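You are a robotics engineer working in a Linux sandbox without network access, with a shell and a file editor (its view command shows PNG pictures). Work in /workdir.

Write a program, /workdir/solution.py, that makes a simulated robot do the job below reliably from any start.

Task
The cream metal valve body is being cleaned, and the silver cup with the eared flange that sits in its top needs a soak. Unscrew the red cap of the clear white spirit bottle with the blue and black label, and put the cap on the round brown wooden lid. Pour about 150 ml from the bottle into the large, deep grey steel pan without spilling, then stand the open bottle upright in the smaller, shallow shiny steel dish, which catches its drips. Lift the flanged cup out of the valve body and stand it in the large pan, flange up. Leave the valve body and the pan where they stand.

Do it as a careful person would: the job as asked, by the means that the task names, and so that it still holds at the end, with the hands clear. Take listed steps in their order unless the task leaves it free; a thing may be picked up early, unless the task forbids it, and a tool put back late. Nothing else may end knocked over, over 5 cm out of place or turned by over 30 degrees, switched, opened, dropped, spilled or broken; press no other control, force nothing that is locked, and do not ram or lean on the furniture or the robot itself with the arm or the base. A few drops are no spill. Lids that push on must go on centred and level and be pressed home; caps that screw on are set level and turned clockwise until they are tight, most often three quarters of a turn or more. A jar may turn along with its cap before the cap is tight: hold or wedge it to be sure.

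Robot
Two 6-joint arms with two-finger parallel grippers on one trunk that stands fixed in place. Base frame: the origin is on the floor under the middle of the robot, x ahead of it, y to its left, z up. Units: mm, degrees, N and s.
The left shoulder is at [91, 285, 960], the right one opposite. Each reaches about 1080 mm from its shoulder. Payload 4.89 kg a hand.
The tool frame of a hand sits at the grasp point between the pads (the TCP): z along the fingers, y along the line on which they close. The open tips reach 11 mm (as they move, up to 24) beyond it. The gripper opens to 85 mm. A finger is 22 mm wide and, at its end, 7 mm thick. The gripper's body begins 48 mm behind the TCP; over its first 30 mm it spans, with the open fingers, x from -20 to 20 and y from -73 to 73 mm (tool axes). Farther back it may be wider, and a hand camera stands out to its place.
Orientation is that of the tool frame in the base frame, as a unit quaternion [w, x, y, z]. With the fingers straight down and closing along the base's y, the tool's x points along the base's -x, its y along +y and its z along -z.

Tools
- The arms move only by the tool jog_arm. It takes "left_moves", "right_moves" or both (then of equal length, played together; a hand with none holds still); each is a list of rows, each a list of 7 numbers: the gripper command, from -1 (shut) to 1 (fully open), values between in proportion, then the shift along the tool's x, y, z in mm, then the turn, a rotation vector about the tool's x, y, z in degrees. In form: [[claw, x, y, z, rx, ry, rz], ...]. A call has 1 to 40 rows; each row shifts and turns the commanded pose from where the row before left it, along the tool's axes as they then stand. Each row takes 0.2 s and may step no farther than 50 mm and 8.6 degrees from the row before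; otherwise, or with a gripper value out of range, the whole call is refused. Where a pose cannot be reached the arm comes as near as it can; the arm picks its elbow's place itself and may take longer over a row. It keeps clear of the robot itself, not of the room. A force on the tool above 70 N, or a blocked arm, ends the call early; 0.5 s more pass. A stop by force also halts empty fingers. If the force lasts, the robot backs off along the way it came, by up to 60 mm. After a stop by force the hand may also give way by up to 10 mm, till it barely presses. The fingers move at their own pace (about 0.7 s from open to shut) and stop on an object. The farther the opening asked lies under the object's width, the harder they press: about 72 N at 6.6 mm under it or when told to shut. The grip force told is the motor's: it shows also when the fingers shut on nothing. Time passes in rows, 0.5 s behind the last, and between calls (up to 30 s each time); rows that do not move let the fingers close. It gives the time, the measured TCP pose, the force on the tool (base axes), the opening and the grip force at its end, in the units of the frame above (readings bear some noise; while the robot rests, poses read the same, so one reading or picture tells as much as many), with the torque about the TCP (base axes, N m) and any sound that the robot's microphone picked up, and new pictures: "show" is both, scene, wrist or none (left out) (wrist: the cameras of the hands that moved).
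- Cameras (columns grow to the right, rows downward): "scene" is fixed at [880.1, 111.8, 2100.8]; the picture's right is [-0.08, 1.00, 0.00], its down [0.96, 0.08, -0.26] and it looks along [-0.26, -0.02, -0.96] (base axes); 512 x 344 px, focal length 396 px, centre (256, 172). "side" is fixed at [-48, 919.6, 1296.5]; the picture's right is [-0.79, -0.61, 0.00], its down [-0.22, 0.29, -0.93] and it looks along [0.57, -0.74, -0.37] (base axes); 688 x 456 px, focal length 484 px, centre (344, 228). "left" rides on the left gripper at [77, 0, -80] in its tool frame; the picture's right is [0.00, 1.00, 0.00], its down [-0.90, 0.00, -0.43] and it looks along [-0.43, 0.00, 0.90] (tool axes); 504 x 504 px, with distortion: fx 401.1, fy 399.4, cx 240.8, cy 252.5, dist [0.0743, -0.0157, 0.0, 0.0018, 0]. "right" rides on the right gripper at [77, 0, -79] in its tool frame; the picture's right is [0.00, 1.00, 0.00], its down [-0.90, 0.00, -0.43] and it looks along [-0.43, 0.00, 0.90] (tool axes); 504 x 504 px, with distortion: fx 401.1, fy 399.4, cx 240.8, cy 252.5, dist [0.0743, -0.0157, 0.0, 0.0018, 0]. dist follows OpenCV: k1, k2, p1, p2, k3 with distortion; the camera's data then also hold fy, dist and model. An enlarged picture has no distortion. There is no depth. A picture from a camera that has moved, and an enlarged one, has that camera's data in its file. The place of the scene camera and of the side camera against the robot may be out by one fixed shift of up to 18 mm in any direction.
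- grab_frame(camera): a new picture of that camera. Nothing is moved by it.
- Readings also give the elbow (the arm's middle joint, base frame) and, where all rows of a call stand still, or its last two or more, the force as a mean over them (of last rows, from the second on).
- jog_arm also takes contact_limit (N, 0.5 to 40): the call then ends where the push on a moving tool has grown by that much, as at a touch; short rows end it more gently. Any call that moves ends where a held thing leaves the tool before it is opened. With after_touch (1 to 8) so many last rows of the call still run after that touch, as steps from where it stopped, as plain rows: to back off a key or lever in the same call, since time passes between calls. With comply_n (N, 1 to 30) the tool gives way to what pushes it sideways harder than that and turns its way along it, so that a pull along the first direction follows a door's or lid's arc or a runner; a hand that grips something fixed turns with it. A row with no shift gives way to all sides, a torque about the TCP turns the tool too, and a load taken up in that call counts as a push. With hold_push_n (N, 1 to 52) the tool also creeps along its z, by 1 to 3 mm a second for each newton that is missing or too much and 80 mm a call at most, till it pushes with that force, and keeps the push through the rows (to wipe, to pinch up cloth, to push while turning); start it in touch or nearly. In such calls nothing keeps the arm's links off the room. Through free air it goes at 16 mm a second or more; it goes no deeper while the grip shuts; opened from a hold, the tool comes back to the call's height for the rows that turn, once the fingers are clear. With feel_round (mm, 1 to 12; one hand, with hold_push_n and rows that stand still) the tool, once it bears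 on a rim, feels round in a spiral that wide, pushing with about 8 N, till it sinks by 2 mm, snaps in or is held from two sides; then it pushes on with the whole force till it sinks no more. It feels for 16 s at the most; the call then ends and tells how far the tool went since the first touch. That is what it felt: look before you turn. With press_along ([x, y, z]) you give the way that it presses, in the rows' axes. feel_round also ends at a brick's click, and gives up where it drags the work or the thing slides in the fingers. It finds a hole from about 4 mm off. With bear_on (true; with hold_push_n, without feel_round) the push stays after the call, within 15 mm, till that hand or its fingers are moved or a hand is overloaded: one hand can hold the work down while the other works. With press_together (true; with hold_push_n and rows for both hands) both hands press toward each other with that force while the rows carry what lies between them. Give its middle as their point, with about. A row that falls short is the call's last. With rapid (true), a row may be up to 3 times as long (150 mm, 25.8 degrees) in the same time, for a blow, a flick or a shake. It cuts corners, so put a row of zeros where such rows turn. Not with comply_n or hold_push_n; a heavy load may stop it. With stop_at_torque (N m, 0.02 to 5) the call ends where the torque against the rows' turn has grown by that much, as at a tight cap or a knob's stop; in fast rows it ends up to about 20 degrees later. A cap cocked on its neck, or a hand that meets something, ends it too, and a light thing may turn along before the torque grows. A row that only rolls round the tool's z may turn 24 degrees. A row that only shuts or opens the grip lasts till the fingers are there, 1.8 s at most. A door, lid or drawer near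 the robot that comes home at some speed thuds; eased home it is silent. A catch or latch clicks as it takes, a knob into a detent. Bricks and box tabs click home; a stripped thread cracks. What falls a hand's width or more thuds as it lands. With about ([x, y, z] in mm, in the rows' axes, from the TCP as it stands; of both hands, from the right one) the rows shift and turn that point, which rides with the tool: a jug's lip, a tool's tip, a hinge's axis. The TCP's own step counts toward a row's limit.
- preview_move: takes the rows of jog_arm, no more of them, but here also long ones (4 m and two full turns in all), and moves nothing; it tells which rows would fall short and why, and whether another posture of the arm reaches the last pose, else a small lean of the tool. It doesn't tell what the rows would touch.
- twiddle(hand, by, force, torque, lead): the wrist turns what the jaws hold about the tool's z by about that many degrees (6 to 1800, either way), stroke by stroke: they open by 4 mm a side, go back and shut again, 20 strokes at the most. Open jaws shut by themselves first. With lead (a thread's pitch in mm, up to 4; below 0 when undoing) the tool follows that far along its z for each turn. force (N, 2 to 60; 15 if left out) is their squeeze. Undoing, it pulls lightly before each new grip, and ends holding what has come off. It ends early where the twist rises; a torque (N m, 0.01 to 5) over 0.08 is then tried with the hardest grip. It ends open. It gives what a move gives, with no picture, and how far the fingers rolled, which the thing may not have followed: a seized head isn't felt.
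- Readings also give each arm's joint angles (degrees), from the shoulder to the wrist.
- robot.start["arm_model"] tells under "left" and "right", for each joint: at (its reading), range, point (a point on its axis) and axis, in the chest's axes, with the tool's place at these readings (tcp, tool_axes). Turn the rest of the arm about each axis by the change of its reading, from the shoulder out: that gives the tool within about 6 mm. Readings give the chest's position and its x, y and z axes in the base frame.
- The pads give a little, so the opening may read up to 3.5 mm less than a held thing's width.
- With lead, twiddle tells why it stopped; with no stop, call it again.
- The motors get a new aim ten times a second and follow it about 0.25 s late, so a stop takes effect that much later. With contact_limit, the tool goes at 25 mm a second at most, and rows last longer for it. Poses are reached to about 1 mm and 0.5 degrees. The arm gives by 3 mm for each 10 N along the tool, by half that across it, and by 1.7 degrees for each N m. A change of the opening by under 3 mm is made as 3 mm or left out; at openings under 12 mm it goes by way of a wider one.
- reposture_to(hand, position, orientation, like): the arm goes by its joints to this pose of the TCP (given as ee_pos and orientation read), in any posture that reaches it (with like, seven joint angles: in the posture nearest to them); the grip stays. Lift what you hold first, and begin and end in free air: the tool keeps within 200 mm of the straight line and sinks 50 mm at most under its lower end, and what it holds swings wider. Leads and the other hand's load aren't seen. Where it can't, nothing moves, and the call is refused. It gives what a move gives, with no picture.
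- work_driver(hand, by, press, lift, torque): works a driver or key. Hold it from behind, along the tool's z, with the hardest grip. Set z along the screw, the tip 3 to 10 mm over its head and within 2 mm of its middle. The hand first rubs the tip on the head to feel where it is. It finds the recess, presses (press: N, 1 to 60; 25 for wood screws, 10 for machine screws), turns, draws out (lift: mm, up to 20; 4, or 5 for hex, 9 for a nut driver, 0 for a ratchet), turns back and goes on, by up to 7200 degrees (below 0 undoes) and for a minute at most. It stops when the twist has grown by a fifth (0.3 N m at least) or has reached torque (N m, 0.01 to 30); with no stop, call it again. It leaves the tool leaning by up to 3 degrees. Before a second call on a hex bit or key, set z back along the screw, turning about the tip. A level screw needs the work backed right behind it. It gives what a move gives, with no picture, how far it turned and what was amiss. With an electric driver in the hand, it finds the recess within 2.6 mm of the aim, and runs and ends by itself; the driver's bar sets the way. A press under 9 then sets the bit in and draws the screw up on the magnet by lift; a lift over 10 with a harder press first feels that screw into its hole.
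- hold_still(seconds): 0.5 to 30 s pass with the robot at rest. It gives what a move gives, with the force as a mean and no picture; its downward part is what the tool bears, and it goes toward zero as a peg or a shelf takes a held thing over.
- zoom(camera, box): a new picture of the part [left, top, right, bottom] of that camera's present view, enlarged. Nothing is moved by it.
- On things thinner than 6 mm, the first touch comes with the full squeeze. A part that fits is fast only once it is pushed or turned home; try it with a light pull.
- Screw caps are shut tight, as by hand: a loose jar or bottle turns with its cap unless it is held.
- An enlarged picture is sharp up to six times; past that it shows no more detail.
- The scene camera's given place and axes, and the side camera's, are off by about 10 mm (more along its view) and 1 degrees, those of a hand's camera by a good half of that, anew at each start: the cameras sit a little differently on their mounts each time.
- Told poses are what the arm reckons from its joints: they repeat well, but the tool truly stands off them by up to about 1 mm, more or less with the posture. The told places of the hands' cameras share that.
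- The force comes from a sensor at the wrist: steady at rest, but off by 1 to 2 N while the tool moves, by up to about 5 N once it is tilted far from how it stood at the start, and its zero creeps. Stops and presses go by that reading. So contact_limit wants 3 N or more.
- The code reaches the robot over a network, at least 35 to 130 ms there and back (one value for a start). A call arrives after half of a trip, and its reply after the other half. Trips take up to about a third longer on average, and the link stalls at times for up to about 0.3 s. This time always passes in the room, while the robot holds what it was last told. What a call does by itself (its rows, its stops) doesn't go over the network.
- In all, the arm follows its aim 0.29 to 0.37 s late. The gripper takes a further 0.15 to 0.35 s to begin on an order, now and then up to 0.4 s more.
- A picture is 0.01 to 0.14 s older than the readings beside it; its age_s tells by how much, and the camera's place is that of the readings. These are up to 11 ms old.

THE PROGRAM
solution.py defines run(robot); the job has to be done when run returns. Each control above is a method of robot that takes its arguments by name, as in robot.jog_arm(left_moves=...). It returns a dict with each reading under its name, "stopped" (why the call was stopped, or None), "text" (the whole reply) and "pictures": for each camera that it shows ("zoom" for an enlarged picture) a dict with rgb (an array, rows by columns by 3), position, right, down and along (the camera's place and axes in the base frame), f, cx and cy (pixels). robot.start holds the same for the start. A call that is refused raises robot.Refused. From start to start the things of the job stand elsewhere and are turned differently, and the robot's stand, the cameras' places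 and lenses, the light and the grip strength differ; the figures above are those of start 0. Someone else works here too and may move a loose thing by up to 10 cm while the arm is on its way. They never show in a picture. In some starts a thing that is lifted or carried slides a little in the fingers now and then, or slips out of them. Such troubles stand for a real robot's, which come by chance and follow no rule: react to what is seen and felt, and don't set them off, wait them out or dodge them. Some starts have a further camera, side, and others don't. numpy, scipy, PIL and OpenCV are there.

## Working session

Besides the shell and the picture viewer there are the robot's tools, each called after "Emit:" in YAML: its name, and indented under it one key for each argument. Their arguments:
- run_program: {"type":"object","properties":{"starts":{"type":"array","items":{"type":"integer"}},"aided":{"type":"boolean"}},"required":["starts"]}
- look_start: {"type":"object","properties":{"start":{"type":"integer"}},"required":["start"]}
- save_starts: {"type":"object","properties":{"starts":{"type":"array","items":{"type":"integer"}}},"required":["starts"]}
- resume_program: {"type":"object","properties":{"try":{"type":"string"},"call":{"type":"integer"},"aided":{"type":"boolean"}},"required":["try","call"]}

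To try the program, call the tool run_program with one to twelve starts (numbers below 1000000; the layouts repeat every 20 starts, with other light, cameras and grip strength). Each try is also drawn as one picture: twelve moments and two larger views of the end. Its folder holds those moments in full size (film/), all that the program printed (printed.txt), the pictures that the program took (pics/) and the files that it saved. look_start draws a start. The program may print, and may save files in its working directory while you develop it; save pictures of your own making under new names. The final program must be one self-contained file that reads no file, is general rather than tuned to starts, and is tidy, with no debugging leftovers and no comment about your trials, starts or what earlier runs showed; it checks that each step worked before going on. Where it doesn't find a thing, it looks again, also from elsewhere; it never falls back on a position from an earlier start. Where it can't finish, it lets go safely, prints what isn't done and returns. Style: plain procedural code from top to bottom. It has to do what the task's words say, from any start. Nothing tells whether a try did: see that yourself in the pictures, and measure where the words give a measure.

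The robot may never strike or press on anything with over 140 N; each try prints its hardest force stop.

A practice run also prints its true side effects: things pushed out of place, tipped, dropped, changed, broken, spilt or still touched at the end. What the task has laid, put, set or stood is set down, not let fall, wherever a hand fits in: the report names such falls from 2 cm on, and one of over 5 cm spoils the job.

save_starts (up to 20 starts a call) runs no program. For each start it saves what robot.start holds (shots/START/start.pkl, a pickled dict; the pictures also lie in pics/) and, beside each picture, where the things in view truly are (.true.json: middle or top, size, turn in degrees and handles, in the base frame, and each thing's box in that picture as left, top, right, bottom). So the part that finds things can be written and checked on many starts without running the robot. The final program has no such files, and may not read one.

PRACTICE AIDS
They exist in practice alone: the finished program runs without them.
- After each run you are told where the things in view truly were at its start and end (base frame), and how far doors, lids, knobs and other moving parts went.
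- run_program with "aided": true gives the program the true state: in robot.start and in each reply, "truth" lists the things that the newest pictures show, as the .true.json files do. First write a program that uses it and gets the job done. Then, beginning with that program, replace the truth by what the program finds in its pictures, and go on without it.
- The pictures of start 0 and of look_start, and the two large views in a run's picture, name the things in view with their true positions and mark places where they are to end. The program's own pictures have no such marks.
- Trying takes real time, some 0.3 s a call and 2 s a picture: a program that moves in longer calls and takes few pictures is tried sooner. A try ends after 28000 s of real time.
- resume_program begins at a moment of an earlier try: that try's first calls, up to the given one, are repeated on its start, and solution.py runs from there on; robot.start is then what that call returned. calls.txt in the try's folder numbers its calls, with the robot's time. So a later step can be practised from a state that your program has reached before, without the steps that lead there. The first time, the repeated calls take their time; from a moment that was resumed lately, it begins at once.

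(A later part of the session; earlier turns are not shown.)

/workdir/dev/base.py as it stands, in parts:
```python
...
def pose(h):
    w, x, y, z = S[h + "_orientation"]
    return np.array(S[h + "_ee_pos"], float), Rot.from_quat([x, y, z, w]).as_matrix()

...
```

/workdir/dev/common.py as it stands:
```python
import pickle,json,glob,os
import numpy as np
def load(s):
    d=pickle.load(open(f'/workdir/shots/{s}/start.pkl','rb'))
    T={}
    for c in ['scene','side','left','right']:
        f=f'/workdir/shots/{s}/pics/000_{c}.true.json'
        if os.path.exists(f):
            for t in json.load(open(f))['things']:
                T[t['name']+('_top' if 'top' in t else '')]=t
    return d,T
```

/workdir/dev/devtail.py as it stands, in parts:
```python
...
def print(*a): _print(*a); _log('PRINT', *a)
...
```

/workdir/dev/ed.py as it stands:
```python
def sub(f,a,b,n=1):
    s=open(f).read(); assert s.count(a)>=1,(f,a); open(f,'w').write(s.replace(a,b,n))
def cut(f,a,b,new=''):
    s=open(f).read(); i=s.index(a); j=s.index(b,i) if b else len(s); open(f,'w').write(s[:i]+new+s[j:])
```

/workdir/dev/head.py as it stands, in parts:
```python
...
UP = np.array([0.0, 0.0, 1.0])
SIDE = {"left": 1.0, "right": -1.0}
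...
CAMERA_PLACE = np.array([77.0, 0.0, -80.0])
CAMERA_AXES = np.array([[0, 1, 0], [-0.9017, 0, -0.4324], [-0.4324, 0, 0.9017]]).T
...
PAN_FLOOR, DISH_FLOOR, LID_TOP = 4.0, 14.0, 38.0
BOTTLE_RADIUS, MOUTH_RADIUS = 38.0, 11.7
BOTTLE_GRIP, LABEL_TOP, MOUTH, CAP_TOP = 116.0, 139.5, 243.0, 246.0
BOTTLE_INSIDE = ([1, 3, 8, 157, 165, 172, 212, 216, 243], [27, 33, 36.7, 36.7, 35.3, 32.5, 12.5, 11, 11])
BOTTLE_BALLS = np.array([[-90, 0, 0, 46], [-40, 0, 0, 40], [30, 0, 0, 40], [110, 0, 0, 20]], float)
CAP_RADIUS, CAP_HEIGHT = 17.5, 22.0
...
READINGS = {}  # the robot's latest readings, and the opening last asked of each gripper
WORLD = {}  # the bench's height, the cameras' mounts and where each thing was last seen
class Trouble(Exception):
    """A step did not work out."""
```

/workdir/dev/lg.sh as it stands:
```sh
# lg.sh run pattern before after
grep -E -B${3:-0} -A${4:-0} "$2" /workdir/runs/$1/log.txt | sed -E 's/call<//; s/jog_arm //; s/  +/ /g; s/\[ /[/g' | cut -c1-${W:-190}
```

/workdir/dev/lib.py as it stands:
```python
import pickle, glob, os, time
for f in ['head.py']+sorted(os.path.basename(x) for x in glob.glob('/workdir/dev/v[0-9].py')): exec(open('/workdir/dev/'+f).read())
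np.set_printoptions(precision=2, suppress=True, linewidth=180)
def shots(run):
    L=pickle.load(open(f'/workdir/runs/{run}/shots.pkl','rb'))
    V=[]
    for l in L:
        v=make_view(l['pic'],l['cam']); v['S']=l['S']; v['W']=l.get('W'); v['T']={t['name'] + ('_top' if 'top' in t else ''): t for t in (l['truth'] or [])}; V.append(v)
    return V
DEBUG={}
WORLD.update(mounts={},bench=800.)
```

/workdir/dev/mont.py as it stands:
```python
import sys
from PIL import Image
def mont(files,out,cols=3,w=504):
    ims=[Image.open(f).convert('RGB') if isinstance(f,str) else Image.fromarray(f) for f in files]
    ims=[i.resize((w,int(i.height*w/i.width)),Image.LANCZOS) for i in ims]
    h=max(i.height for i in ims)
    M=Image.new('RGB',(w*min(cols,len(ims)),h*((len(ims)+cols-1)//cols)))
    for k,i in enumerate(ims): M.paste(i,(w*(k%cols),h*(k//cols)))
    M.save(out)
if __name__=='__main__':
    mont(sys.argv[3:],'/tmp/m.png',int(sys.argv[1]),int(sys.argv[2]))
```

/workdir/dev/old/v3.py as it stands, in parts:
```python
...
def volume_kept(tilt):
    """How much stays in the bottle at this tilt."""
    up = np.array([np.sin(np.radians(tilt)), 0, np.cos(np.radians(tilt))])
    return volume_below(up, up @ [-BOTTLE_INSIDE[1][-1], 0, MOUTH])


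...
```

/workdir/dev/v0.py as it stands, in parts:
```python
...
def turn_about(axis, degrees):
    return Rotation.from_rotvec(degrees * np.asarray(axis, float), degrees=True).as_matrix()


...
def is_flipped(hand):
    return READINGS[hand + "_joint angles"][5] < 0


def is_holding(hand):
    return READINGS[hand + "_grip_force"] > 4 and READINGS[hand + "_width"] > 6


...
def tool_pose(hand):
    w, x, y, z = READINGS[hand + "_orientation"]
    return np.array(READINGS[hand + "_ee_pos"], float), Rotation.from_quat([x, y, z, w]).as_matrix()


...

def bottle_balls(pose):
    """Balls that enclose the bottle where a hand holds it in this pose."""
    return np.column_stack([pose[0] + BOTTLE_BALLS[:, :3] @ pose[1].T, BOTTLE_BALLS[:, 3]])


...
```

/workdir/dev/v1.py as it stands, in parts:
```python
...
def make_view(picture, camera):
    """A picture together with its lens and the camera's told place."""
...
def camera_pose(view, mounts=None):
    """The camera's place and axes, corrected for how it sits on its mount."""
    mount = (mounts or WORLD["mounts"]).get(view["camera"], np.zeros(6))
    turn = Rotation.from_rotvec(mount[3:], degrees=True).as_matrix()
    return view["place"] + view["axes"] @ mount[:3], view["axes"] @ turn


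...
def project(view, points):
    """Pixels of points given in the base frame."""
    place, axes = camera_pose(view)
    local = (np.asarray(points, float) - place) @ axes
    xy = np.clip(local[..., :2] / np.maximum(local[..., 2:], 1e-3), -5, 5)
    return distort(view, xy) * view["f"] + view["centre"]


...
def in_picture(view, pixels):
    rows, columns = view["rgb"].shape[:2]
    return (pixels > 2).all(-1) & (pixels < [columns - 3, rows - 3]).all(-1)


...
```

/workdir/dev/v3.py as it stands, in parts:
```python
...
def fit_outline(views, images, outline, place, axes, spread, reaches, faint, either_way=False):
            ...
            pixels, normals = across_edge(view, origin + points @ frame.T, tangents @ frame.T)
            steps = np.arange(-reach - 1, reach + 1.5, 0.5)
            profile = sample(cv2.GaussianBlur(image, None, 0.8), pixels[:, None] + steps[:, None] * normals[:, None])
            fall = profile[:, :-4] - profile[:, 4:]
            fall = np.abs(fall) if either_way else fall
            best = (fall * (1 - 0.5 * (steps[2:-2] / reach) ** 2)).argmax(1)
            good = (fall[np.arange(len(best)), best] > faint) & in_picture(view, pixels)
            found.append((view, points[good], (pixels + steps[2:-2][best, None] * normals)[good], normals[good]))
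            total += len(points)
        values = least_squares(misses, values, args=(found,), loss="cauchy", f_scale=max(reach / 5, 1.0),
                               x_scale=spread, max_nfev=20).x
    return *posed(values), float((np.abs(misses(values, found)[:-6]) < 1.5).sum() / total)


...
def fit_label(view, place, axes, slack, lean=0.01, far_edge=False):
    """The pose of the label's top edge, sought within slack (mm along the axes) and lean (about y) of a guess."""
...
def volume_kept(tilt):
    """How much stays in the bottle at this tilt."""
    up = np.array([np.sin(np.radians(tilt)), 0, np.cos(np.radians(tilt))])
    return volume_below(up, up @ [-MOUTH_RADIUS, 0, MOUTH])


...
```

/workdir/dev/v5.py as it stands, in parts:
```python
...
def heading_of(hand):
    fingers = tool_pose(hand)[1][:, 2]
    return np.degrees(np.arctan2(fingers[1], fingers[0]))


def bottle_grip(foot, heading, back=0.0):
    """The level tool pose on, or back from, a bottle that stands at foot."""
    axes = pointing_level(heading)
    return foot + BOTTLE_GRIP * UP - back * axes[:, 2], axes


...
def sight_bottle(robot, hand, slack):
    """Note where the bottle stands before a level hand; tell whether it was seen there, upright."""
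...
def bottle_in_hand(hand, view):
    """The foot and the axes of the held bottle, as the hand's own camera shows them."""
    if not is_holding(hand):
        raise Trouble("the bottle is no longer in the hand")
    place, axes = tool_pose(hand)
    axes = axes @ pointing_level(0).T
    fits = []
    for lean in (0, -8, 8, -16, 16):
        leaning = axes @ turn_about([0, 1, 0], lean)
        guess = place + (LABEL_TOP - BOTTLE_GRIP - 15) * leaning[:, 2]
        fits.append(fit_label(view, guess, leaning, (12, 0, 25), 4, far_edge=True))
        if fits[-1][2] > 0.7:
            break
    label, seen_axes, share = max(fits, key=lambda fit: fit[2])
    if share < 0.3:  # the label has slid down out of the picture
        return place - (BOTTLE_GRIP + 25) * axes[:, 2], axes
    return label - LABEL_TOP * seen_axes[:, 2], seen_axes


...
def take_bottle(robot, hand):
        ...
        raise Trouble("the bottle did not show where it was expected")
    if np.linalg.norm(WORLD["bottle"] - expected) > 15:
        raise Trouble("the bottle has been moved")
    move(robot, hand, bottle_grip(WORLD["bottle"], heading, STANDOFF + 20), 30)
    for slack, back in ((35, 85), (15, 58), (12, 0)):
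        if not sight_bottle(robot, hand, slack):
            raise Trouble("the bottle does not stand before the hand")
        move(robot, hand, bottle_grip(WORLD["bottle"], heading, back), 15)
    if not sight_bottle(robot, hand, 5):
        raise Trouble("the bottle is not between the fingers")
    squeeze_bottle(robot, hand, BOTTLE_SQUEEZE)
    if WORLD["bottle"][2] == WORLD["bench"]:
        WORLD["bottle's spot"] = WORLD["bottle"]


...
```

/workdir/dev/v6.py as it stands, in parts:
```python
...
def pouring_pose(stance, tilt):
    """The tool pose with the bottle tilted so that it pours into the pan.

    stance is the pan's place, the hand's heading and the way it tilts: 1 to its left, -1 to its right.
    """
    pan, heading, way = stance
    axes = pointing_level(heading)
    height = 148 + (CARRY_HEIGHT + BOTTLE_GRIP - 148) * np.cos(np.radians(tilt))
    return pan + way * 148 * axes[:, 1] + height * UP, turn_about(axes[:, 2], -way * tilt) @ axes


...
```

```bash
cd /workdir/dev; W=150 sh lg.sh 016_start102 "PRINT" 9 0 | head -11; W=150 sh lg.sh 016_start104 "PRINT Trying" 3 0; W=260 sh lg.sh 016_start117 "left the tool" 2 14 | grep -v -E "hold_still" ; python3 t_up.py 016; cat t_show.py
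```

```text
 74.0 #36 l take_bottle [414. 25.7 914.3] w 85.3 0.0 F [-4.3, -2.0, -1.9] 
 75.1 #38 shot 11 left look<sight_bottle<take_bottle
 75.1 fit_label [-3. 1.2 1.5] lean -0.0 0.95
 76.3 #39 l take_bottle [439.9 16.6 913.8] w 85.3 0.0 F [-3.3, -1.9, -2.1] 
 77.4 #41 shot 12 left look<sight_bottle<take_bottle
 77.4 fit_label [-3. 1. 1.6] lean -0.0 0.93
 79.3 #42 l take_bottle [493.7 -3. 914. ] w 85.3 0.0 F [-3.5, -1.5, -1.9] || valve [911. 85. 841.] tilt 7 yaw -70.0
 80.4 #44 shot 13 left look<sight_bottle<take_bottle
 80.4 fit_label [-8.5 9.9 13.9] lean 0.0 0.18
 80.4 PRINT Trying to unscrew the cap: the bottle is not between the fingers.
--
 81.1 #42 l take_bottle [569.3 99.9 915.9] w 85.3 0.1 F [-0.5, 0.8, -0.2] 
 82.2 #44 shot 13 left look<sight_bottle<take_bottle
 82.2 fit_label [10.5 -2.1 -11.3] lean 0.0 0.39
 82.2 PRINT Trying to unscrew the cap: the bottle is not between the fingers.
 152.8 #73 r rise_to [467.6 -129.5 1130.9] w 85.1 0.1 F [0.1, 0.1, -0.1] 
 155.9 #74 r park [430.2 -400.6 1338.9] w 85.1 0.2 F [0.5, 0.3, -0.2] 
 158.3 #75 l carry_bottle [489.6 51.8 1005.5] w 67.3 0.1 F [0.1, -1.0, 4.8] stopped in row 11 (left hand): the held thing left the tool; the commanded pose is now the || bottle [502. 49. 921.] tilt 0 yaw -25.0 in l [-84.5 0.5 12.6]
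 158.3 PRINT Trying to pour 150 ml into the pan: stopped in row 11 (left hand): the held thing left the tool; the commanded pose is now the measured one.
 159.6 #76 l set_fingers<back_off<take_bottle [489.8 51.7 1005.5] w 85.1 0.1 F [0.6, -1.2, 4.5] 
 162.0 #77 l back_off [396.1 68.8 1005.5] w 85.1 0.1 F [0.6, -1.7, 4.7] 
 163.5 #78 l rise_to [396.2 69. 1131.1] w 85.1 0.1 F [0.3, -1.4, 4.4] 
 164.9 #79 l take_bottle [376.5 71.2 1132.4] w 85.1 0.0 F [0.2, -1.0, 3.4] 
 166.0 #81 shot 21 left look<sight_bottle<take_bottle
 166.0 fit_label [6.1 -0.7 -6.3] lean -0.0 0.68
 166.0 PRINT Trying to pour 150 ml into the pan: the bottle has been moved.
 167.4 #82 l take_bottle [394.8 68.5 1132.3] w 85.1 0.0 F [-0.3, -1.0, 3.5] 
 168.4 #84 shot 22 left look<sight_bottle<take_bottle
 168.4 fit_label [6.2 -0.6 -7.5] lean -0.0 0.67
 171.5 #85 l take_bottle [393.2 68.9 917.7] w 85.1 0.0 F [-0.3, -1.3, 5.1] 
 172.6 #87 shot 23 left look<sight_bottle<take_bottle
 172.6 fit_label [1.7 -0.2 1.8] lean -0.0 0.97
 173.7 #88 l take_bottle [420.7 63. 916.9] w 85.1 0.1 F [0.1, -2.0, 4.7] 
016_start102 before after | gauge [] check [] est 0
016_start104 before 571(145/120) 592(237/123) after 423(218/109) 425(222/125) | gauge [('53.6', '582', '366/134'), ('60.4', '584', '402/194')] check 434 est 432
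016_start105 before 713(69/68) 636(81/77) 651(107/67) after 427(210/177) 427(193/172) | gauge [('54.1', '588', '371/64'), ('60.0', '588', '406/72')] check 432 est 438
016_start106 before 522(136/120) 522(152/124) after 389(157/98) 391(140/103) | gauge [('54.1', '528', '248/85'), ('59.9', '530', '300/86')] check 394 est 382
016_start108 before 461(152/138) 465(203/150) after 473(126/90) 473(123/104) | gauge [('53.9', '470', '247/105'), ('60.2', '472', '329/138')] check 330 est 320
016_start109 before 571(259/89) 571(259/122) after 420(237/136) 418(226/127) | gauge [('53.9', '576', '356/155'), ('60.2', '580', '384/176')] check 417 est 429
016_start110 before 651(405/79) 651(364/90) after 507(226/70) 507(202/63) | gauge [('53.9', '656', '347/170'), ('60.3', '654', '385/211')] check 519 est 505
016_start113 before 478(232/104) 478(248/148) after 342(184/70) 346(225/71) | gauge [('54.2', '486', '325/138'), ('60.0', '486', '385/146')] check 352 est 337
016_start115 before 499(230/207) 499(245/224) after 351(174/121) 357(179/105) | gauge [('53.7', '502', '311/122'), ('60.3', '504', '364/157')] check 363 est 353
016_start116 before 619(436/141) 619(387/128) 617(381/73) after 469(213/96) 471(192/111) | gauge [('54.0', '624', '340/129'), ('59.9', '626', '363/146')] check 481 est 475
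016_start117 before 513(191/173) 511(214/149) 507(157/130) after 372(270/139) 376(247/119) | gauge [('54.1', '522', '293/145'), ('59.8', '522', '333/149')] check 375 est 371
016_start118 before 533(175/89) 535(136/69) after 393(169/109) 393(174/101) | gauge [('54.1', '540', '383/124'), ('59.9', '542', '424/175')] check 406 est 392
from lib import *
from mont import mont
import sys
ims=[]
for a in sys.argv[3:]:
    run,idx=a.split(':'); V=shots(run)
    ims+=[V[int(i)]['rgb'] for i in idx.split(',')]
mont(ims,'/tmp/m.png',int(sys.argv[1]),int(sys.argv[2]))
```

```bash
cd /workdir/dev; cat > t_in.py <<'EOF'
from lib import *
import sys
runs=[os.path.basename(p) for a in sys.argv[1:] for p in sorted(glob.glob(f'/workdir/runs/{a}*'))]
for run in runs:
    L=pickle.load(open(f'/workdir/runs/{run}/shots.pkl','rb')); V=shots(run); c=None; out=[]
    for i,(l,v) in enumerate(zip(L,V)):
        WORLD.update(v['W']); READINGS.update(v['S']); h=v['camera']
        if 'white spirit bottle' in v['T']: c=np.array(v['T']['white spirit bottle']['centre'])
        if 'sight_bottle' in l['who'] and np.linalg.norm((tool_pose(h)[0]-WORLD['bottle'])[:2])<20 and len(out)<2:
            for fe in (False,True):
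                label,_,share=fit_label(v,WORLD['bottle']+LABEL_TOP*UP,turn_about(UP,heading_of(h)),(5,5,0),far_edge=fe)
                out.append(f'{i} {(label-18*UP-c).round(1)} {share:.2f}')
    print(run,*out,sep=' | ')
EOF
python3 t_in.py 016 015; python3 t_show.py 3 400 016_start102:12,13 016_start104:13
```

```text
016_start102 | 13 [-8.5  9.9 13.9] 0.18 | 13 [-2.8  0.9  2. ] 0.56
016_start104 | 13 [ 10.5  -2.1 -11.3] 0.39 | 13 [0.9 0.4 2.8] 0.94
016_start105 | 13 [-2.3 -0.7  2.5] 0.87 | 13 [-2.3 -0.7  2.5] 0.81
016_start106 | 13 [-4.1  0.2  2.4] 0.91 | 13 [-3.9  0.2  2.1] 0.88
016_start108 | 13 [-0.   1.5  2.5] 0.87 | 13 [0.1 1.5 2.3] 0.85
016_start109 | 13 [-0.4 -1.5  2.7] 0.96 | 13 [-0.4 -1.5  2.8] 0.88
016_start110 | 13 [-3.6 -0.1  2.6] 0.91 | 13 [-3.6 -0.1  2.6] 0.56
016_start113 | 13 [-2.   0.4  2.5] 0.95 | 13 [-2.   0.3  2.4] 0.89
016_start115 | 13 [-1.8  0.5  2.1] 0.84 | 13 [-1.8  0.5  2. ] 0.86
016_start116 | 13 [-3.3  0.2  3.5] 0.92 | 13 [-3.3  0.2  3.5] 0.56
016_start117 | 13 [ 1.8 -0.2  2.9] 0.59 | 13 [ 2.  -0.1  2.3] 0.66
016_start118 | 13 [-3.1 -0.6  1.9] 0.95 | 13 [-3.1 -0.6  1.8] 0.94
015_start100 | 13 [-1.8 -1.5  2.1] 0.76 | 13 [-1.7 -1.4  1.8] 0.69
015_start107 | 13 [-2.4  0.6  3.1] 0.96 | 13 [-2.1  0.7  2.6] 0.85
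015_start111 | 13 [ 0.1 -0.2  2.2] 0.95 | 13 [ 0.4 -0.2  1.6] 0.89
015_start112 | 13 [-1.1  1.2  3.7] 0.97 | 13 [-1.1  1.2  3.7] 0.60
015_start119 | 13 [-3.2 -0.2  2. ] 0.63 | 13 [-3.  -0.3  1.5] 0.70
015_start14 | 13 [-2.4 -0.6  2.2] 0.93 | 13 [-2.2 -0.7  2. ] 0.88
```

View /tmp/m.png

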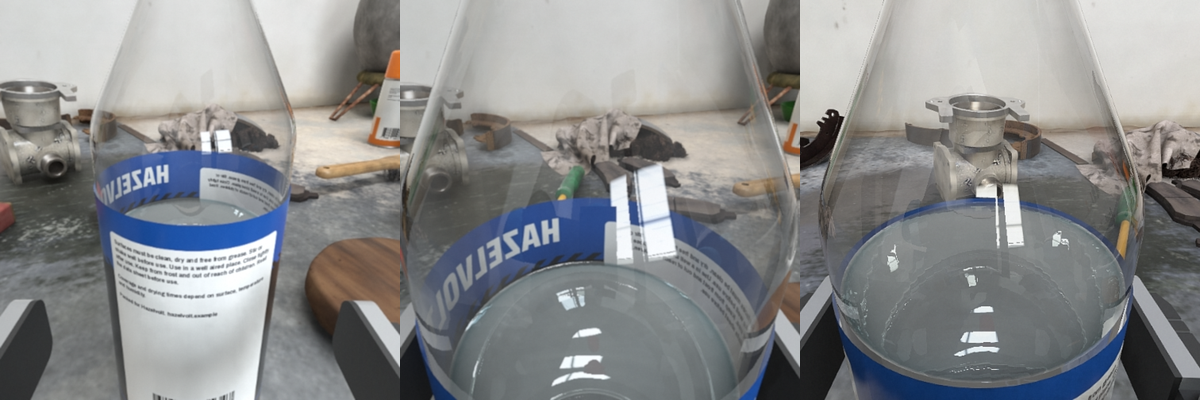

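```bash
cd /workdir/dev; cat > t_lens.py <<'EOF'
from lib import *
from common import load
R=[]
def add(pic,S,h,tag):
    READINGS.update(S); p,ax=tool_pose(h); v=make_view(pic,h)
    c=(v['place']-p)@ax; a=v['axes'][:,2]@ax
    WORLD['mounts']={}
    rows=[project(v,p+ax@np.array([139.5-g,0,-38.]))[1]-v['rgb'].shape[0] for g in (116,108)]
    R.append([*c,np.degrees(np.arctan2(-a[0],a[2])),v['f'][1],*v['centre'],v['rgb'].shape[0],v['dist'][0],*rows])
for s in range(20):
    d,T=load(s)
    for h in SIDE: add(d['pictures'][h],d,h,s)
for p in sorted(glob.glob('/workdir/runs/01[56]*')):
    L=pickle.load(open(p+'/shots.pkl','rb'))
    for l in (L[1],L[5]): add(l['pic'],l['S'],l['cam'],p)
    if '102' in p: print(np.array(R[-1]))
R=np.array(R); print(np.percentile(R,[0,5,50,95,100],axis=0))
EOF
python3 t_lens.py
```

```text
[ 77.61  -1.31 -80.38  25.59 399.4  240.3  252.   504.     0.07 -50.84 -90.22]
[[  75.41   -1.65  -81.09   25.37  399.4   240.3   252.    504.      0.07  -64.45 -104.76]
 [  75.68   -1.33  -80.77   25.39  399.4   240.3   252.    504.      0.07  -60.52 -100.83]
 [  77.     -0.28  -80.03   25.5   399.4   240.3   252.    504.      0.07  -49.95  -90.  ]
 [  78.47    1.21  -79.51   25.61  399.4   240.3   252.    504.      0.07  -42.88  -82.81]
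 [  81.39    1.75  -77.71   25.62  399.4   240.3   252.    504.      0.07  -15.77  -54.26]]
```

```bash
cd /workdir/dev; cat > t_lens.py <<'EOF'
from lib import *
for p in sorted(glob.glob('/workdir/runs/01[256]*')):
    V=shots(os.path.basename(p)); WORLD.update(V[-1]['W']); o=[]
    for v in (V[5],V[1]):
        READINGS.update(v['S']); q,ax=tool_pose(v['camera'])
        o+=[((camera_pose(v)[0]-q)@ax).round(0),[int(project(v,q+ax@np.array([139.5-g,0,-38.]))[1]-504) for g in (116,108)]]
    print(os.path.basename(p),*o)
EOF
python3 t_lens.py
```

```text
012_start14 [ 67.  -1. -77.] [-84, -131] [ 71.   1. -76.] [-55, -99]
012_start16 [ 82.  -1. -87.] [-67, -102] [ 75.   3. -76.] [-39, -81]
012_start3 [ 75.   7. -85.] [-77, -117] [ 85.  -3. -86.] [-52, -86]
015_start100 [ 70.   1. -69.] [-12, -60] [ 84.   0. -79.] [-14, -51]
015_start107 [ 82.   9. -76.] [-4, -42] [ 78.   0. -76.] [-12, -53]
015_start111 [ 74.   3. -76.] [-39, -82] [ 76.  -2. -79.] [-43, -84]
015_start112 [ 74.  -1. -71.] [-3, -48] [ 70.  -6. -82.] [-101, -143]
015_start119 [ 68.  -0. -66.] [2, -49] [ 75.   1. -87.] [-94, -132]
015_start14 [ 66.  -0. -77.] [-90, -137] [ 71.   1. -76.] [-55, -100]
016_start102 [ 74.  -2. -61.] [97, 48] [ 74.  -8. -91.] [-113, -150]
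016_start104 [ 79.   3. -75.] [-8, -49] [ 82.   1. -86.] [-57, -93]
016_start105 [ 74.   1. -81.] [-75, -116] [ 81.  -0. -75.] [4, -34]
016_start106 [ 84.   5. -88.] [-62, -97] [ 85.  -7. -91.] [-73, -106]
016_start108 [ 81.   2. -90.] [-81, -116] [ 80.   1. -88.] [-74, -110]
016_start109 [ 69.   5. -73.] [-37, -85] [ 81.  -6. -85.] [-56, -92]
016_start110 [ 80.  -6. -89.] [-82, -118] [ 74.   2. -89.] [-113, -151]
016_start113 [ 73.   4. -80.] [-74, -116] [ 69.   2. -75.] [-59, -105]
016_start115 [ 77.   1. -79.] [-52, -92] [ 81.  -0. -76.] [-8, -47]
016_start116 [ 80.  -1. -88.] [-78, -114] [ 76.   3. -79.] [-49, -89]
016_start117 [ 81.   6. -73.] [16, -23] [ 74.   2. -69.] [21, -25]
016_start118 [ 74.  -6. -89.] [-111, -149] [ 79.   4. -81.] [-50, -88]
```

```bash
cd /workdir/dev; grep -n "BOTTLE_GRIP\|BOTTLE_BALLS" v*.py head.py | cut -c1-150; cat > /tmp/e.py <<'EOF'
import sys; sys.path.insert(0,'/workdir/dev')
from ed import *
sub('head.py','BOTTLE_RADIUS, MOUTH_RADIUS = 38.0, 11.7\nBOTTLE_GRIP, LABEL_TOP, MOUTH, CAP_TOP = 116.0, 139.5, 243.0, 246.0','BOTTLE_RADIUS, LABEL_TOP, MOUTH, CAP_TOP = 38.0, 139.5, 243.0, 246.0')
sub('v3.py','up @ [-MOUTH_RADIUS, 0, MOUTH]','up @ [-BOTTLE_INSIDE[1][-1], 0, MOUTH]')
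sub('head.py','BOTTLE_BALLS = np.array([[-90, 0, 0, 46], [-40, 0, 0, 40], [30, 0, 0, 40], [110, 0, 0, 20]], float)','BOTTLE_BALLS = np.array([[26, 46], [76, 40], [146, 40], [226, 20]], float)  # height, radius')
sub('v0.py','''    return np.column_stack([pose[0] + BOTTLE_BALLS[:, :3] @ pose[1].T, BOTTLE_BALLS[:, 3]])''','''    heights, radii = BOTTLE_BALLS.T
    return np.column_stack([pose[0] + np.outer(heights - grip_height(), pose[1][:, 0]), radii])''')
sub('v0.py','''def bottle_balls(pose):''','''def grip_height():
    """How far above its foot the bottle is held: as high as leaves the label's top edge in the left hand's view."""
    over, _, ahead = CAMERA_PLACE + CAMERA_AXES @ WORLD["mounts"]["left"][:3]
    return np.clip(LABEL_TOP - over - 1.25 * (ahead + BOTTLE_RADIUS), 100, 116)


def bottle_balls(pose):''')
for f in ('v5.py','v6.py'):
    s=open(f).read().replace('BOTTLE_GRIP','grip_height()'); open(f,'w').write(s)
sub('v6.py','return pan + way * 148 * axes[:, 1]','return pan + way * (MOUTH - grip_height() + 21) * axes[:, 1]')
sub('v5.py','''    if not sight_bottle(robot, hand, 5):
        raise Trouble("the bottle is not between the fingers")
''','')
sub('v3.py','total += len(points)','total += max(in_picture(view, pixels).sum(), 0.6 * len(points))')
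cut('v5.py','    fits = []\n    for lean in (0, -8','    if share < 0.3:','''    share = -1.0
    for lean in (0, -8, 8, -16, 16):
        leaning = axes @ turn_about([0, 1, 0], lean)
        guess = place + (LABEL_TOP - grip_height() - 15) * leaning[:, 2]
        fit = fit_label(view, guess, leaning, (12, 0, 25), 4, far_edge=True)
        if fit[2] > share + 0.15:
            label, seen_axes, share = fit
        if share > 0.7:
            break
''')
EOF
python3 /tmp/e.py; sh build.sh; cat > t_in.py <<'EOF'
from lib import *
import sys
runs=[os.path.basename(p) for a in sys.argv[1:] for p in sorted(glob.glob(f'/workdir/runs/{a}*'))]
_f=fit_label; SH=[]
def fit_label(*a,**k):
    r=_f(*a,**k); SH.append(round(r[2],2)); return r
import lib; lib.fit_label=fit_label
for run in runs:
    L=pickle.load(open(f'/workdir/runs/{run}/shots.pkl','rb')); V=shots(run); c=None; E=[]
    for i,(l,v) in enumerate(zip(L,V)):
        WORLD.update(v['W']); READINGS.update(v['S']); h=v['camera']
        if 'white spirit bottle' in v['T']: t=v['T']['white spirit bottle']; c=np.array(t['centre'])
        if h!='scene' and is_flipped(h) and is_holding(h) and tool_pose(h)[1][2,0]>0.3:
            SH.clear(); foot,axes=bottle_in_hand(h,v); p,R=tool_pose(h); e=(foot+121.5*axes[:,2]-c)@R
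            lean=np.degrees(np.arcsin(axes[:,2]@R[:,2])); E.append([*e,lean,max(SH)])
            if np.abs(e).max()>8 or abs(lean)>4: print('  ',run,i,e.round(1),'lean %.1f'%lean,'true tilt',t['tilt'],((c-p)@R).round(0),SH)
    if E: print(run,np.mean(E,0).round(1),np.min(E,0)[4])
EOF
python3 t_in.py 016 015 012
```

```text
v0.py:95:    return np.column_stack([pose[0] + BOTTLE_BALLS[:, :3] @ pose[1].T, BOTTLE_BALLS[:, 3]])
v5.py:11:    return foot + BOTTLE_GRIP * UP - back * axes[:, 2], axes
v5.py:43:        guess = place + (LABEL_TOP - BOTTLE_GRIP - 15) * leaning[:, 2]
v5.py:49:        return place - (BOTTLE_GRIP + 25) * axes[:, 2], axes
v5.py:55:    return abs((place - foot) @ axes[:, 2] - BOTTLE_GRIP) > 15 or axes[:, 2] @ tool_axes[:, 0] < np.cos(np.radians(8))
v5.py:123:        WORLD["bottle"] = tool_pose(hand)[0] - BOTTLE_GRIP * UP
v6.py:10:    height = 148 + (CARRY_HEIGHT + BOTTLE_GRIP - 148) * np.cos(np.radians(tilt))
v6.py:275:        if is_holding(hand) and tool_pose(hand)[0][2] > WORLD["bench"] + BOTTLE_GRIP + 5:
head.py:37:BOTTLE_GRIP, LABEL_TOP, MOUTH, CAP_TOP = 116.0, 139.5, 243.0, 246.0
head.py:39:BOTTLE_BALLS = np.array([[-90, 0, 0, 46], [-40, 0, 0, 40], [30, 0, 0, 40], [110, 0, 0, 20]], float)
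1487 ../solution.py
016_start104 [-1.4 -0.7  4.8 -2.5  0.8] 0.58
016_start105 [-1.1  0.5  1.8 -2.   0.8] 0.64
016_start106 [-2.8  0.9  1.8 -2.3  0.7] 0.54
016_start108 [-1.2 -1.   4.6 -1.9  0.8] 0.65
016_start109 [-1.5  1.6  3.9 -2.2  0.7] 0.6
   016_start110 23 [-1.5  0.8  1.9] lean -4.8 true tilt 54 [ 5. -0.  5.] [0.54, 0.53, 0.56, 0.53, 0.54]
016_start110 [-2.4  0.5  2.6 -3.2  0.6] 0.49
   016_start113 43 [-0.8  0.8  1.2] lean -4.4 true tilt 2 [-0. -0. -1.] [0.56, 0.9]
016_start113 [-1.4  0.4  2.6 -2.8  0.7] 0.54
016_start115 [-1.1 -0.   1.6 -2.4  0.8] 0.6
016_start116 [-0.6  1.   1.8 -1.9  0.7] 0.58
   016_start117 27 [-7.2 -0.9 14.6] lean -0.5 true tilt 2 [-29.   0.   1.] [0.5, 0.5, 0.5, 0.28, 0.51]
   016_start117 28 [-8.1 -1.3 17.5] lean 1.8 true tilt 3 [-30.   0.   1.] [0.54, 0.53, 0.51, 0.53, 0.54]
016_start117 [-2.9 -0.7  7.8 -1.3  0.7] 0.51
016_start118 [-1.6  0.9  1.6 -1.5  0.8] 0.57
015_start100 [-2.3  1.1  2.2 -2.5  0.7] 0.57
015_start107 [-0.7 -0.9  1.5 -2.4  0.8] 0.65
   015_start111 21 [-4.5  0.7  9.3] lean 1.3 true tilt 0 [-28.  -0.   3.] [0.42, 0.45, 0.41, 0.28, 0.4]
   015_start111 22 [-4.1  0.7  8.3] lean 0.1 true tilt 1 [-28.  -0.   3.] [0.44, 0.36, 0.43, 0.23, 0.38]
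015_start111 [-3.  -0.2  5.9 -1.3  0.7] 0.44
015_start112 [-0.4 -0.2  3.  -1.8  0.6] 0.51
015_start119 [-1.5  1.1 -0.4 -1.3  0.7] 0.49
   015_start14 46 [-2.3  0.1  2.8] lean -5.1 true tilt 3 [-4.  0.  2.] [0.89]
015_start14 [-1.2  1.1  2.  -2.2  0.8] 0.62
   012_start14 36 [0.6 0.7 0.2] lean -4.1 true tilt 3 [-11.  -0.   1.] [0.29, 0.44, 0.31, 0.75]
   012_start14 37 [0.6 0.7 0.9] lean -4.6 true tilt 3 [-14.  -0.  -0.] [0.67, 0.67, 0.66, 0.68, 0.3]
012_start14 [ 0.3  0.7  0.9 -2.8  0.8] 0.67
   012_start16 41 [-1.5  1.   1.4] lean -4.0 true tilt 3 [-4.  0.  5.] [0.9]
012_start16 [-0.9  0.6  1.  -2.4  0.6] 0.52
012_start3 [-3.3 -2.   1.9 -2.7  0.8] 0.67
```

Emit:
run_program:
  starts: [102,121,123,124,126,127,129,131,134,136,137,139]
  aided: true

```text
start 102: the program ran to its end; ended at 283 s after 162 calls; force stops 0; side effects: none; picture: runs/017_start102/film.png
truly, at the start (base frame, mm): white spirit bottle middle [497.0, -4.0, 921.0], turned 132.0 degrees; wooden lid middle [500.0, -170.0, 819.0], turned -90.0 degrees; wash pan middle [568.0, 361.0, 838.0], turned -81.0 degrees; parts dish top [561.0, -369.0, 814.0], turned -22.0 degrees; flanged cup middle [911.0, 85.0, 905.0], turned -82.0 degrees; wash pan top [568.0, 361.0, 804.0], turned -81.0 degrees; lid middle [497.0, -4.0, 1035.0], turned 132.0 degrees
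truly, at the end (base frame, mm): white spirit bottle middle [564.0, -376.0, 935.0], turned 128.0 degrees; wooden lid middle [500.0, -170.0, 819.0], turned -90.0 degrees; wash pan middle [568.0, 361.0, 838.0], turned -81.0 degrees; flanged cup middle [571.0, 352.0, 832.0], turned -72.0 degrees; wash pan top [568.0, 361.0, 804.0], turned -81.0 degrees
truly, parts that move: degreaser spray trigger turns from 0 (shut) to 20 (open) degrees: -0 at the start, -0 to -0 on the way, -0 at the end
Poured about 151 ml.
The job is done.

start 121: the program ran to its end; ended at 339 s after 188 calls; force stops 0; side effects: none; picture: runs/017_start121/film.png
truly, at the start (base frame, mm): white spirit bottle middle [465.0, 79.0, 921.0], turned 134.0 degrees; wooden lid middle [523.0, -79.0, 819.0], turned 31.0 degrees; wash pan middle [638.0, 343.0, 838.0], turned 96.0 degrees; parts dish top [557.0, -379.0, 814.0], turned -4.0 degrees; flanged cup middle [911.0, 85.0, 905.0], turned -82.0 degrees; wash pan top [638.0, 343.0, 804.0], turned 96.0 degrees; lid middle [465.0, 79.0, 1035.0], turned 134.0 degrees
truly, at the end (base frame, mm): white spirit bottle middle [548.0, -375.0, 935.0], turned 106.0 degrees; wooden lid middle [523.0, -79.0, 819.0], turned 31.0 degrees; wash pan middle [638.0, 343.0, 838.0], turned 95.0 degrees; parts dish top [557.0, -379.0, 814.0], turned -4.0 degrees; flanged cup middle [640.0, 337.0, 832.0], turned -73.0 degrees; wash pan top [638.0, 343.0, 804.0], turned 95.0 degrees
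truly, parts that move: degreaser spray trigger turns from 0 (shut) to 20 (open) degrees: -0 at the start, -0 to -0 on the way, -0 at the end
Poured about 147 ml.
The job is done.

start 123: the program ran to its end; ended at 289 s after 165 calls; force stops 0; side effects: none; picture: runs/017_start123/film.png
truly, at the start (base frame, mm): white spirit bottle middle [662.0, 234.0, 921.0], turned 7.0 degrees; wooden lid middle [630.0, 72.0, 819.0], turned -3.0 degrees; wash pan middle [675.0, 411.0, 838.0], turned -174.0 degrees; parts dish top [565.0, -307.0, 814.0], turned 163.0 degrees; flanged cup middle [961.0, 135.0, 905.0], turned -82.0 degrees; wash pan top [675.0, 411.0, 804.0], turned -174.0 degrees; lid middle [662.0, 234.0, 1035.0], turned 7.0 degrees
truly, at the end (base frame, mm): white spirit bottle middle [567.0, -311.0, 935.0], turned -42.0 degrees; wooden lid middle [630.0, 72.0, 819.0], turned -3.0 degrees; wash pan middle [675.0, 411.0, 838.0], turned -174.0 degrees; parts dish top [565.0, -307.0, 814.0], turned 163.0 degrees; flanged cup middle [678.0, 405.0, 832.0], turned -71.0 degrees; wash pan top [675.0, 411.0, 804.0], turned -174.0 degrees
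truly, parts that move: degreaser spray trigger turns from 0 (shut) to 20 (open) degrees: -0 at the start, -0 to -0 on the way, -0 at the end
Poured about 149 ml.
The job is done.

start 124: the program ran to its end; ended at 289 s after 162 calls; force stops 0; side effects: none; picture: runs/017_start124/film.png
truly, at the start (base frame, mm): white spirit bottle middle [569.0, 100.0, 921.0], turned 49.0 degrees; wooden lid middle [525.0, -53.0, 819.0], turned 81.0 degrees; wash pan middle [490.0, 378.0, 838.0], turned -2.0 degrees; parts dish top [486.0, -310.0, 814.0], turned -8.0 degrees; flanged cup middle [911.0, 85.0, 905.0], turned -82.0 degrees; wash pan top [490.0, 378.0, 804.0], turned -2.0 degrees; lid middle [569.0, 100.0, 1035.0], turned 49.0 degrees; steel parts dish middle [486.0, -310.0, 821.0], turned -8.0 degrees
truly, at the end (base frame, mm): white spirit bottle middle [488.0, -313.0, 935.0], turned 23.0 degrees; wooden lid middle [525.0, -53.0, 819.0], turned 81.0 degrees; wash pan middle [490.0, 378.0, 838.0], turned -2.0 degrees; parts dish top [486.0, -310.0, 814.0], turned -8.0 degrees; flanged cup middle [496.0, 364.0, 832.0], turned -70.0 degrees; wash pan top [490.0, 378.0, 804.0], turned -2.0 degrees
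truly, parts that move: degreaser spray trigger turns from 0 (shut) to 20 (open) degrees: -0 at the start, -0 to -0 on the way, -0 at the end
Poured about 146 ml.
The job is done.

start 126: the program ran to its end; ended at 295 s after 160 calls; force stops 0; side effects: none; picture: runs/017_start126/film.png
truly, at the start (base frame, mm): white spirit bottle middle [529.0, 6.0, 921.0], turned 12.0 degrees; wooden lid middle [450.0, -170.0, 819.0], turned -90.0 degrees; wash pan middle [477.0, 239.0, 838.0], turned 106.0 degrees; parts dish top [457.0, -426.0, 814.0], turned -24.0 degrees; flanged cup middle [861.0, 85.0, 905.0], turned -82.0 degrees; wash pan top [477.0, 239.0, 804.0], turned 106.0 degrees; lid middle [529.0, 6.0, 1035.0], turned 12.0 degrees; sanding block middle [682.0, 155.0, 813.0], turned -28.0 degrees
truly, at the end (base frame, mm): white spirit bottle middle [456.0, -424.0, 935.0], turned -30.0 degrees; wooden lid middle [450.0, -170.0, 819.0], turned -90.0 degrees; wash pan middle [477.0, 239.0, 838.0], turned 105.0 degrees; flanged cup middle [480.0, 234.0, 832.0], turned -71.0 degrees; wash pan top [477.0, 239.0, 804.0], turned 105.0 degrees; degreaser spray trigger middle [677.0, -566.0, 1025.0], turned to -0.0 degrees (shut 0.0, open 20.0)
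truly, parts that move: degreaser spray trigger turns from 0 (shut) to 20 (open) degrees: -0 at the start, -0 to -0 on the way, -0 at the end
Poured about 149 ml.
The job is done.

start 127: the program ran to its end; ended at 297 s after 160 calls; force stops 0; side effects: none; picture: runs/017_start127/film.png
truly, at the start (base frame, mm): white spirit bottle middle [455.0, 117.0, 921.0], turned 79.0 degrees; wooden lid middle [460.0, -130.0, 819.0], turned 166.0 degrees; wash pan middle [535.0, 369.0, 838.0], turned -14.0 degrees; parts dish top [434.0, -350.0, 814.0], turned -71.0 degrees; flanged cup middle [861.0, 85.0, 905.0], turned -82.0 degrees; wash pan top [535.0, 369.0, 804.0], turned -14.0 degrees; lid middle [455.0, 117.0, 1035.0], turned 79.0 degrees
truly, at the end (base frame, mm): white spirit bottle middle [437.0, -355.0, 935.0], turned 38.0 degrees; wooden lid middle [460.0, -130.0, 819.0], turned 166.0 degrees; wash pan middle [535.0, 369.0, 838.0], turned -14.0 degrees; parts dish top [434.0, -350.0, 814.0], turned -71.0 degrees; flanged cup middle [536.0, 359.0, 832.0], turned -74.0 degrees; wash pan top [535.0, 369.0, 804.0], turned -14.0 degrees; degreaser spray trigger middle [677.0, -566.0, 1025.0], turned to -0.0 degrees (shut 0.0, open 20.0)
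truly, parts that move: degreaser spray trigger turns from 0 (shut) to 20 (open) degrees: -0 at the start, -0 to -0 on the way, -0 at the end
Poured about 148 ml.
The job is done.

start 129: the program ran to its end; ended at 301 s after 160 calls; force stops 0; side effects: none; picture: runs/017_start129/film.png
truly, at the start (base frame, mm): white spirit bottle middle [533.0, 27.0, 921.0], turned -47.0 degrees; wooden lid middle [468.0, -190.0, 819.0], turned 83.0 degrees; wash pan middle [540.0, 450.0, 838.0], turned -172.0 degrees; parts dish top [497.0, -414.0, 814.0], turned 48.0 degrees; flanged cup middle [911.0, 35.0, 905.0], turned -82.0 degrees; wash pan top [540.0, 450.0, 804.0], turned -172.0 degrees; lid middle [533.0, 27.0, 1035.0], turned -47.0 degrees; brake pad middle [738.0, -255.0, 806.0], turned -120.0 degrees; steel parts dish middle [497.0, -414.0, 821.0], turned 48.0 degrees
truly, at the end (base frame, mm): white spirit bottle middle [500.0, -415.0, 935.0], turned -81.0 degrees; wooden lid middle [468.0, -190.0, 819.0], turned 83.0 degrees; wash pan middle [540.0, 450.0, 838.0], turned -172.0 degrees; parts dish top [497.0, -414.0, 814.0], turned 49.0 degrees; flanged cup middle [541.0, 441.0, 832.0], turned -72.0 degrees; wash pan top [540.0, 450.0, 804.0], turned -172.0 degrees
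truly, parts that move: degreaser spray trigger turns from 0 (shut) to 20 (open) degrees: -0 at the start, -0 to -0 on the way, -0 at the end
Poured about 148 ml.
The job is done.

start 131: the program ran to its end; ended at 288 s after 162 calls; force stops 0; side effects: none; picture: runs/017_start131/film.png
truly, at the start (base frame, mm): white spirit bottle middle [554.0, 92.0, 921.0], turned -165.0 degrees; wooden lid middle [481.0, -191.0, 819.0], turned 90.0 degrees; wash pan middle [506.0, 387.0, 838.0], turned -101.0 degrees; parts dish top [439.0, -555.0, 814.0], turned 178.0 degrees; flanged cup middle [861.0, 35.0, 905.0], turned -82.0 degrees; wash pan top [506.0, 387.0, 804.0], turned -101.0 degrees; lid middle [554.0, 92.0, 1035.0], turned -165.0 degrees
truly, at the end (base frame, mm): white spirit bottle middle [438.0, -557.0, 935.0], turned 127.0 degrees; wooden lid middle [481.0, -191.0, 819.0], turned 90.0 degrees; wash pan middle [506.0, 387.0, 838.0], turned -101.0 degrees; parts dish top [439.0, -555.0, 814.0], turned 178.0 degrees; flanged cup middle [509.0, 378.0, 832.0], turned -71.0 degrees; wash pan top [506.0, 387.0, 804.0], turned -101.0 degrees
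truly, parts that move: degreaser spray trigger turns from 0 (shut) to 20 (open) degrees: -0 at the start, -0 to -0 on the way, -0 at the end
Poured about 152 ml.
The job is done.

start 134: the program ran to its end; ended at 391 s after 225 calls; force stops 0; side effects: none; picture: runs/017_start134/film.png
truly, at the start (base frame, mm): white spirit bottle middle [589.0, 6.0, 921.0], turned 120.0 degrees; wooden lid middle [541.0, -362.0, 819.0], turned -144.0 degrees; wash pan middle [509.0, 364.0, 838.0], turned -153.0 degrees; parts dish top [543.0, -550.0, 814.0], turned 83.0 degrees; flanged cup middle [911.0, 35.0, 905.0], turned -82.0 degrees; wash pan top [509.0, 364.0, 804.0], turned -153.0 degrees; lid middle [589.0, 6.0, 1035.0], turned 120.0 degrees
truly, at the end (base frame, mm): white spirit bottle middle [544.0, -555.0, 935.0], turned 60.0 degrees; wooden lid middle [541.0, -362.0, 819.0], turned -144.0 degrees; wash pan middle [509.0, 364.0, 838.0], turned -153.0 degrees; parts dish top [543.0, -550.0, 814.0], turned 83.0 degrees; flanged cup middle [512.0, 358.0, 832.0], turned -71.0 degrees; wash pan top [509.0, 364.0, 804.0], turned -153.0 degrees
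truly, parts that move: degreaser spray trigger turns from 0 (shut) to 20 (open) degrees: -0 at the start, -0 to -0 on the way, -0 at the end
Poured about 150 ml.
The job is done.

start 136: the program ran to its end; ended at 312 s after 166 calls; force stops 0; side effects: none; picture: runs/017_start136/film.png
truly, at the start (base frame, mm): white spirit bottle middle [600.0, -77.0, 921.0], turned 53.0 degrees; wooden lid middle [521.0, 96.0, 819.0], turned 15.0 degrees; wash pan middle [592.0, 494.0, 838.0], turned 77.0 degrees; parts dish top [538.0, -395.0, 814.0], turned -98.0 degrees; flanged cup middle [961.0, 135.0, 905.0], turned -82.0 degrees; wash pan top [592.0, 494.0, 804.0], turned 77.0 degrees; lid middle [600.0, -77.0, 1035.0], turned 53.0 degrees
truly, at the end (base frame, mm): white spirit bottle middle [527.0, -392.0, 935.0], turned 40.0 degrees; wooden lid middle [521.0, 96.0, 819.0], turned 15.0 degrees; wash pan middle [592.0, 494.0, 838.0], turned 77.0 degrees; parts dish top [538.0, -395.0, 814.0], turned -98.0 degrees; flanged cup middle [597.0, 488.0, 832.0], turned -73.0 degrees; wash pan top [592.0, 494.0, 804.0], turned 77.0 degrees
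truly, parts that move: degreaser spray trigger turns from 0 (shut) to 20 (open) degrees: -0 at the start, -0 to -0 on the way, -0 at the end
Poured about 149 ml.
The job is done.

start 137: the program ran to its end; ended at 288 s after 158 calls; force stops 0; side effects: none; picture: runs/017_start137/film.png
truly, at the start (base frame, mm): white spirit bottle middle [489.0, 52.0, 921.0], turned -27.0 degrees; wooden lid middle [468.0, -129.0, 819.0], turned 82.0 degrees; wash pan middle [514.0, 335.0, 838.0], turned 144.0 degrees; parts dish top [478.0, -489.0, 814.0], turned -81.0 degrees; flanged cup middle [911.0, 35.0, 905.0], turned -82.0 degrees; wash pan top [514.0, 335.0, 804.0], turned 144.0 degrees; lid middle [489.0, 52.0, 1035.0], turned -27.0 degrees
truly, at the end (base frame, mm): white spirit bottle middle [478.0, -494.0, 935.0], turned -65.0 degrees; wooden lid middle [468.0, -129.0, 819.0], turned 82.0 degrees; wash pan middle [514.0, 335.0, 838.0], turned 144.0 degrees; flanged cup middle [518.0, 326.0, 832.0], turned -71.0 degrees; wash pan top [514.0, 335.0, 804.0], turned 144.0 degrees
truly, parts that move: degreaser spray trigger turns from 0 (shut) to 20 (open) degrees: -0 at the start, -0 to -0 on the way, -0 at the end
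Poured about 146 ml.
The job is done.

start 139: the program ran to its end; ended at 296 s after 159 calls; force stops 0; side effects: none; picture: runs/017_start139/film.png
truly, at the start (base frame, mm): white spirit bottle middle [562.0, -11.0, 921.0], turned 74.0 degrees; wooden lid middle [558.0, -150.0, 819.0], turned -87.0 degrees; wash pan middle [593.0, 347.0, 838.0], turned -110.0 degrees; parts dish top [633.0, -413.0, 814.0], turned -176.0 degrees; flanged cup middle [961.0, 85.0, 905.0], turned -82.0 degrees; wash pan top [593.0, 347.0, 804.0], turned -110.0 degrees; lid middle [562.0, -11.0, 1035.0], turned 74.0 degrees; steel parts dish middle [633.0, -413.0, 821.0], turned -176.0 degrees
truly, at the end (base frame, mm): white spirit bottle middle [635.0, -416.0, 935.0], turned 70.0 degrees; wooden lid middle [558.0, -150.0, 819.0], turned -87.0 degrees; wash pan middle [593.0, 347.0, 838.0], turned -110.0 degrees; parts dish top [633.0, -413.0, 814.0], turned -176.0 degrees; flanged cup middle [595.0, 339.0, 832.0], turned -74.0 degrees; wash pan top [593.0, 347.0, 804.0], turned -110.0 degrees
truly, parts that move: degreaser spray trigger turns from 0 (shut) to 20 (open) degrees: -0 at the start, -0 to -0 on the way, -0 at the end
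Poured about 148 ml.
The job is done.
```

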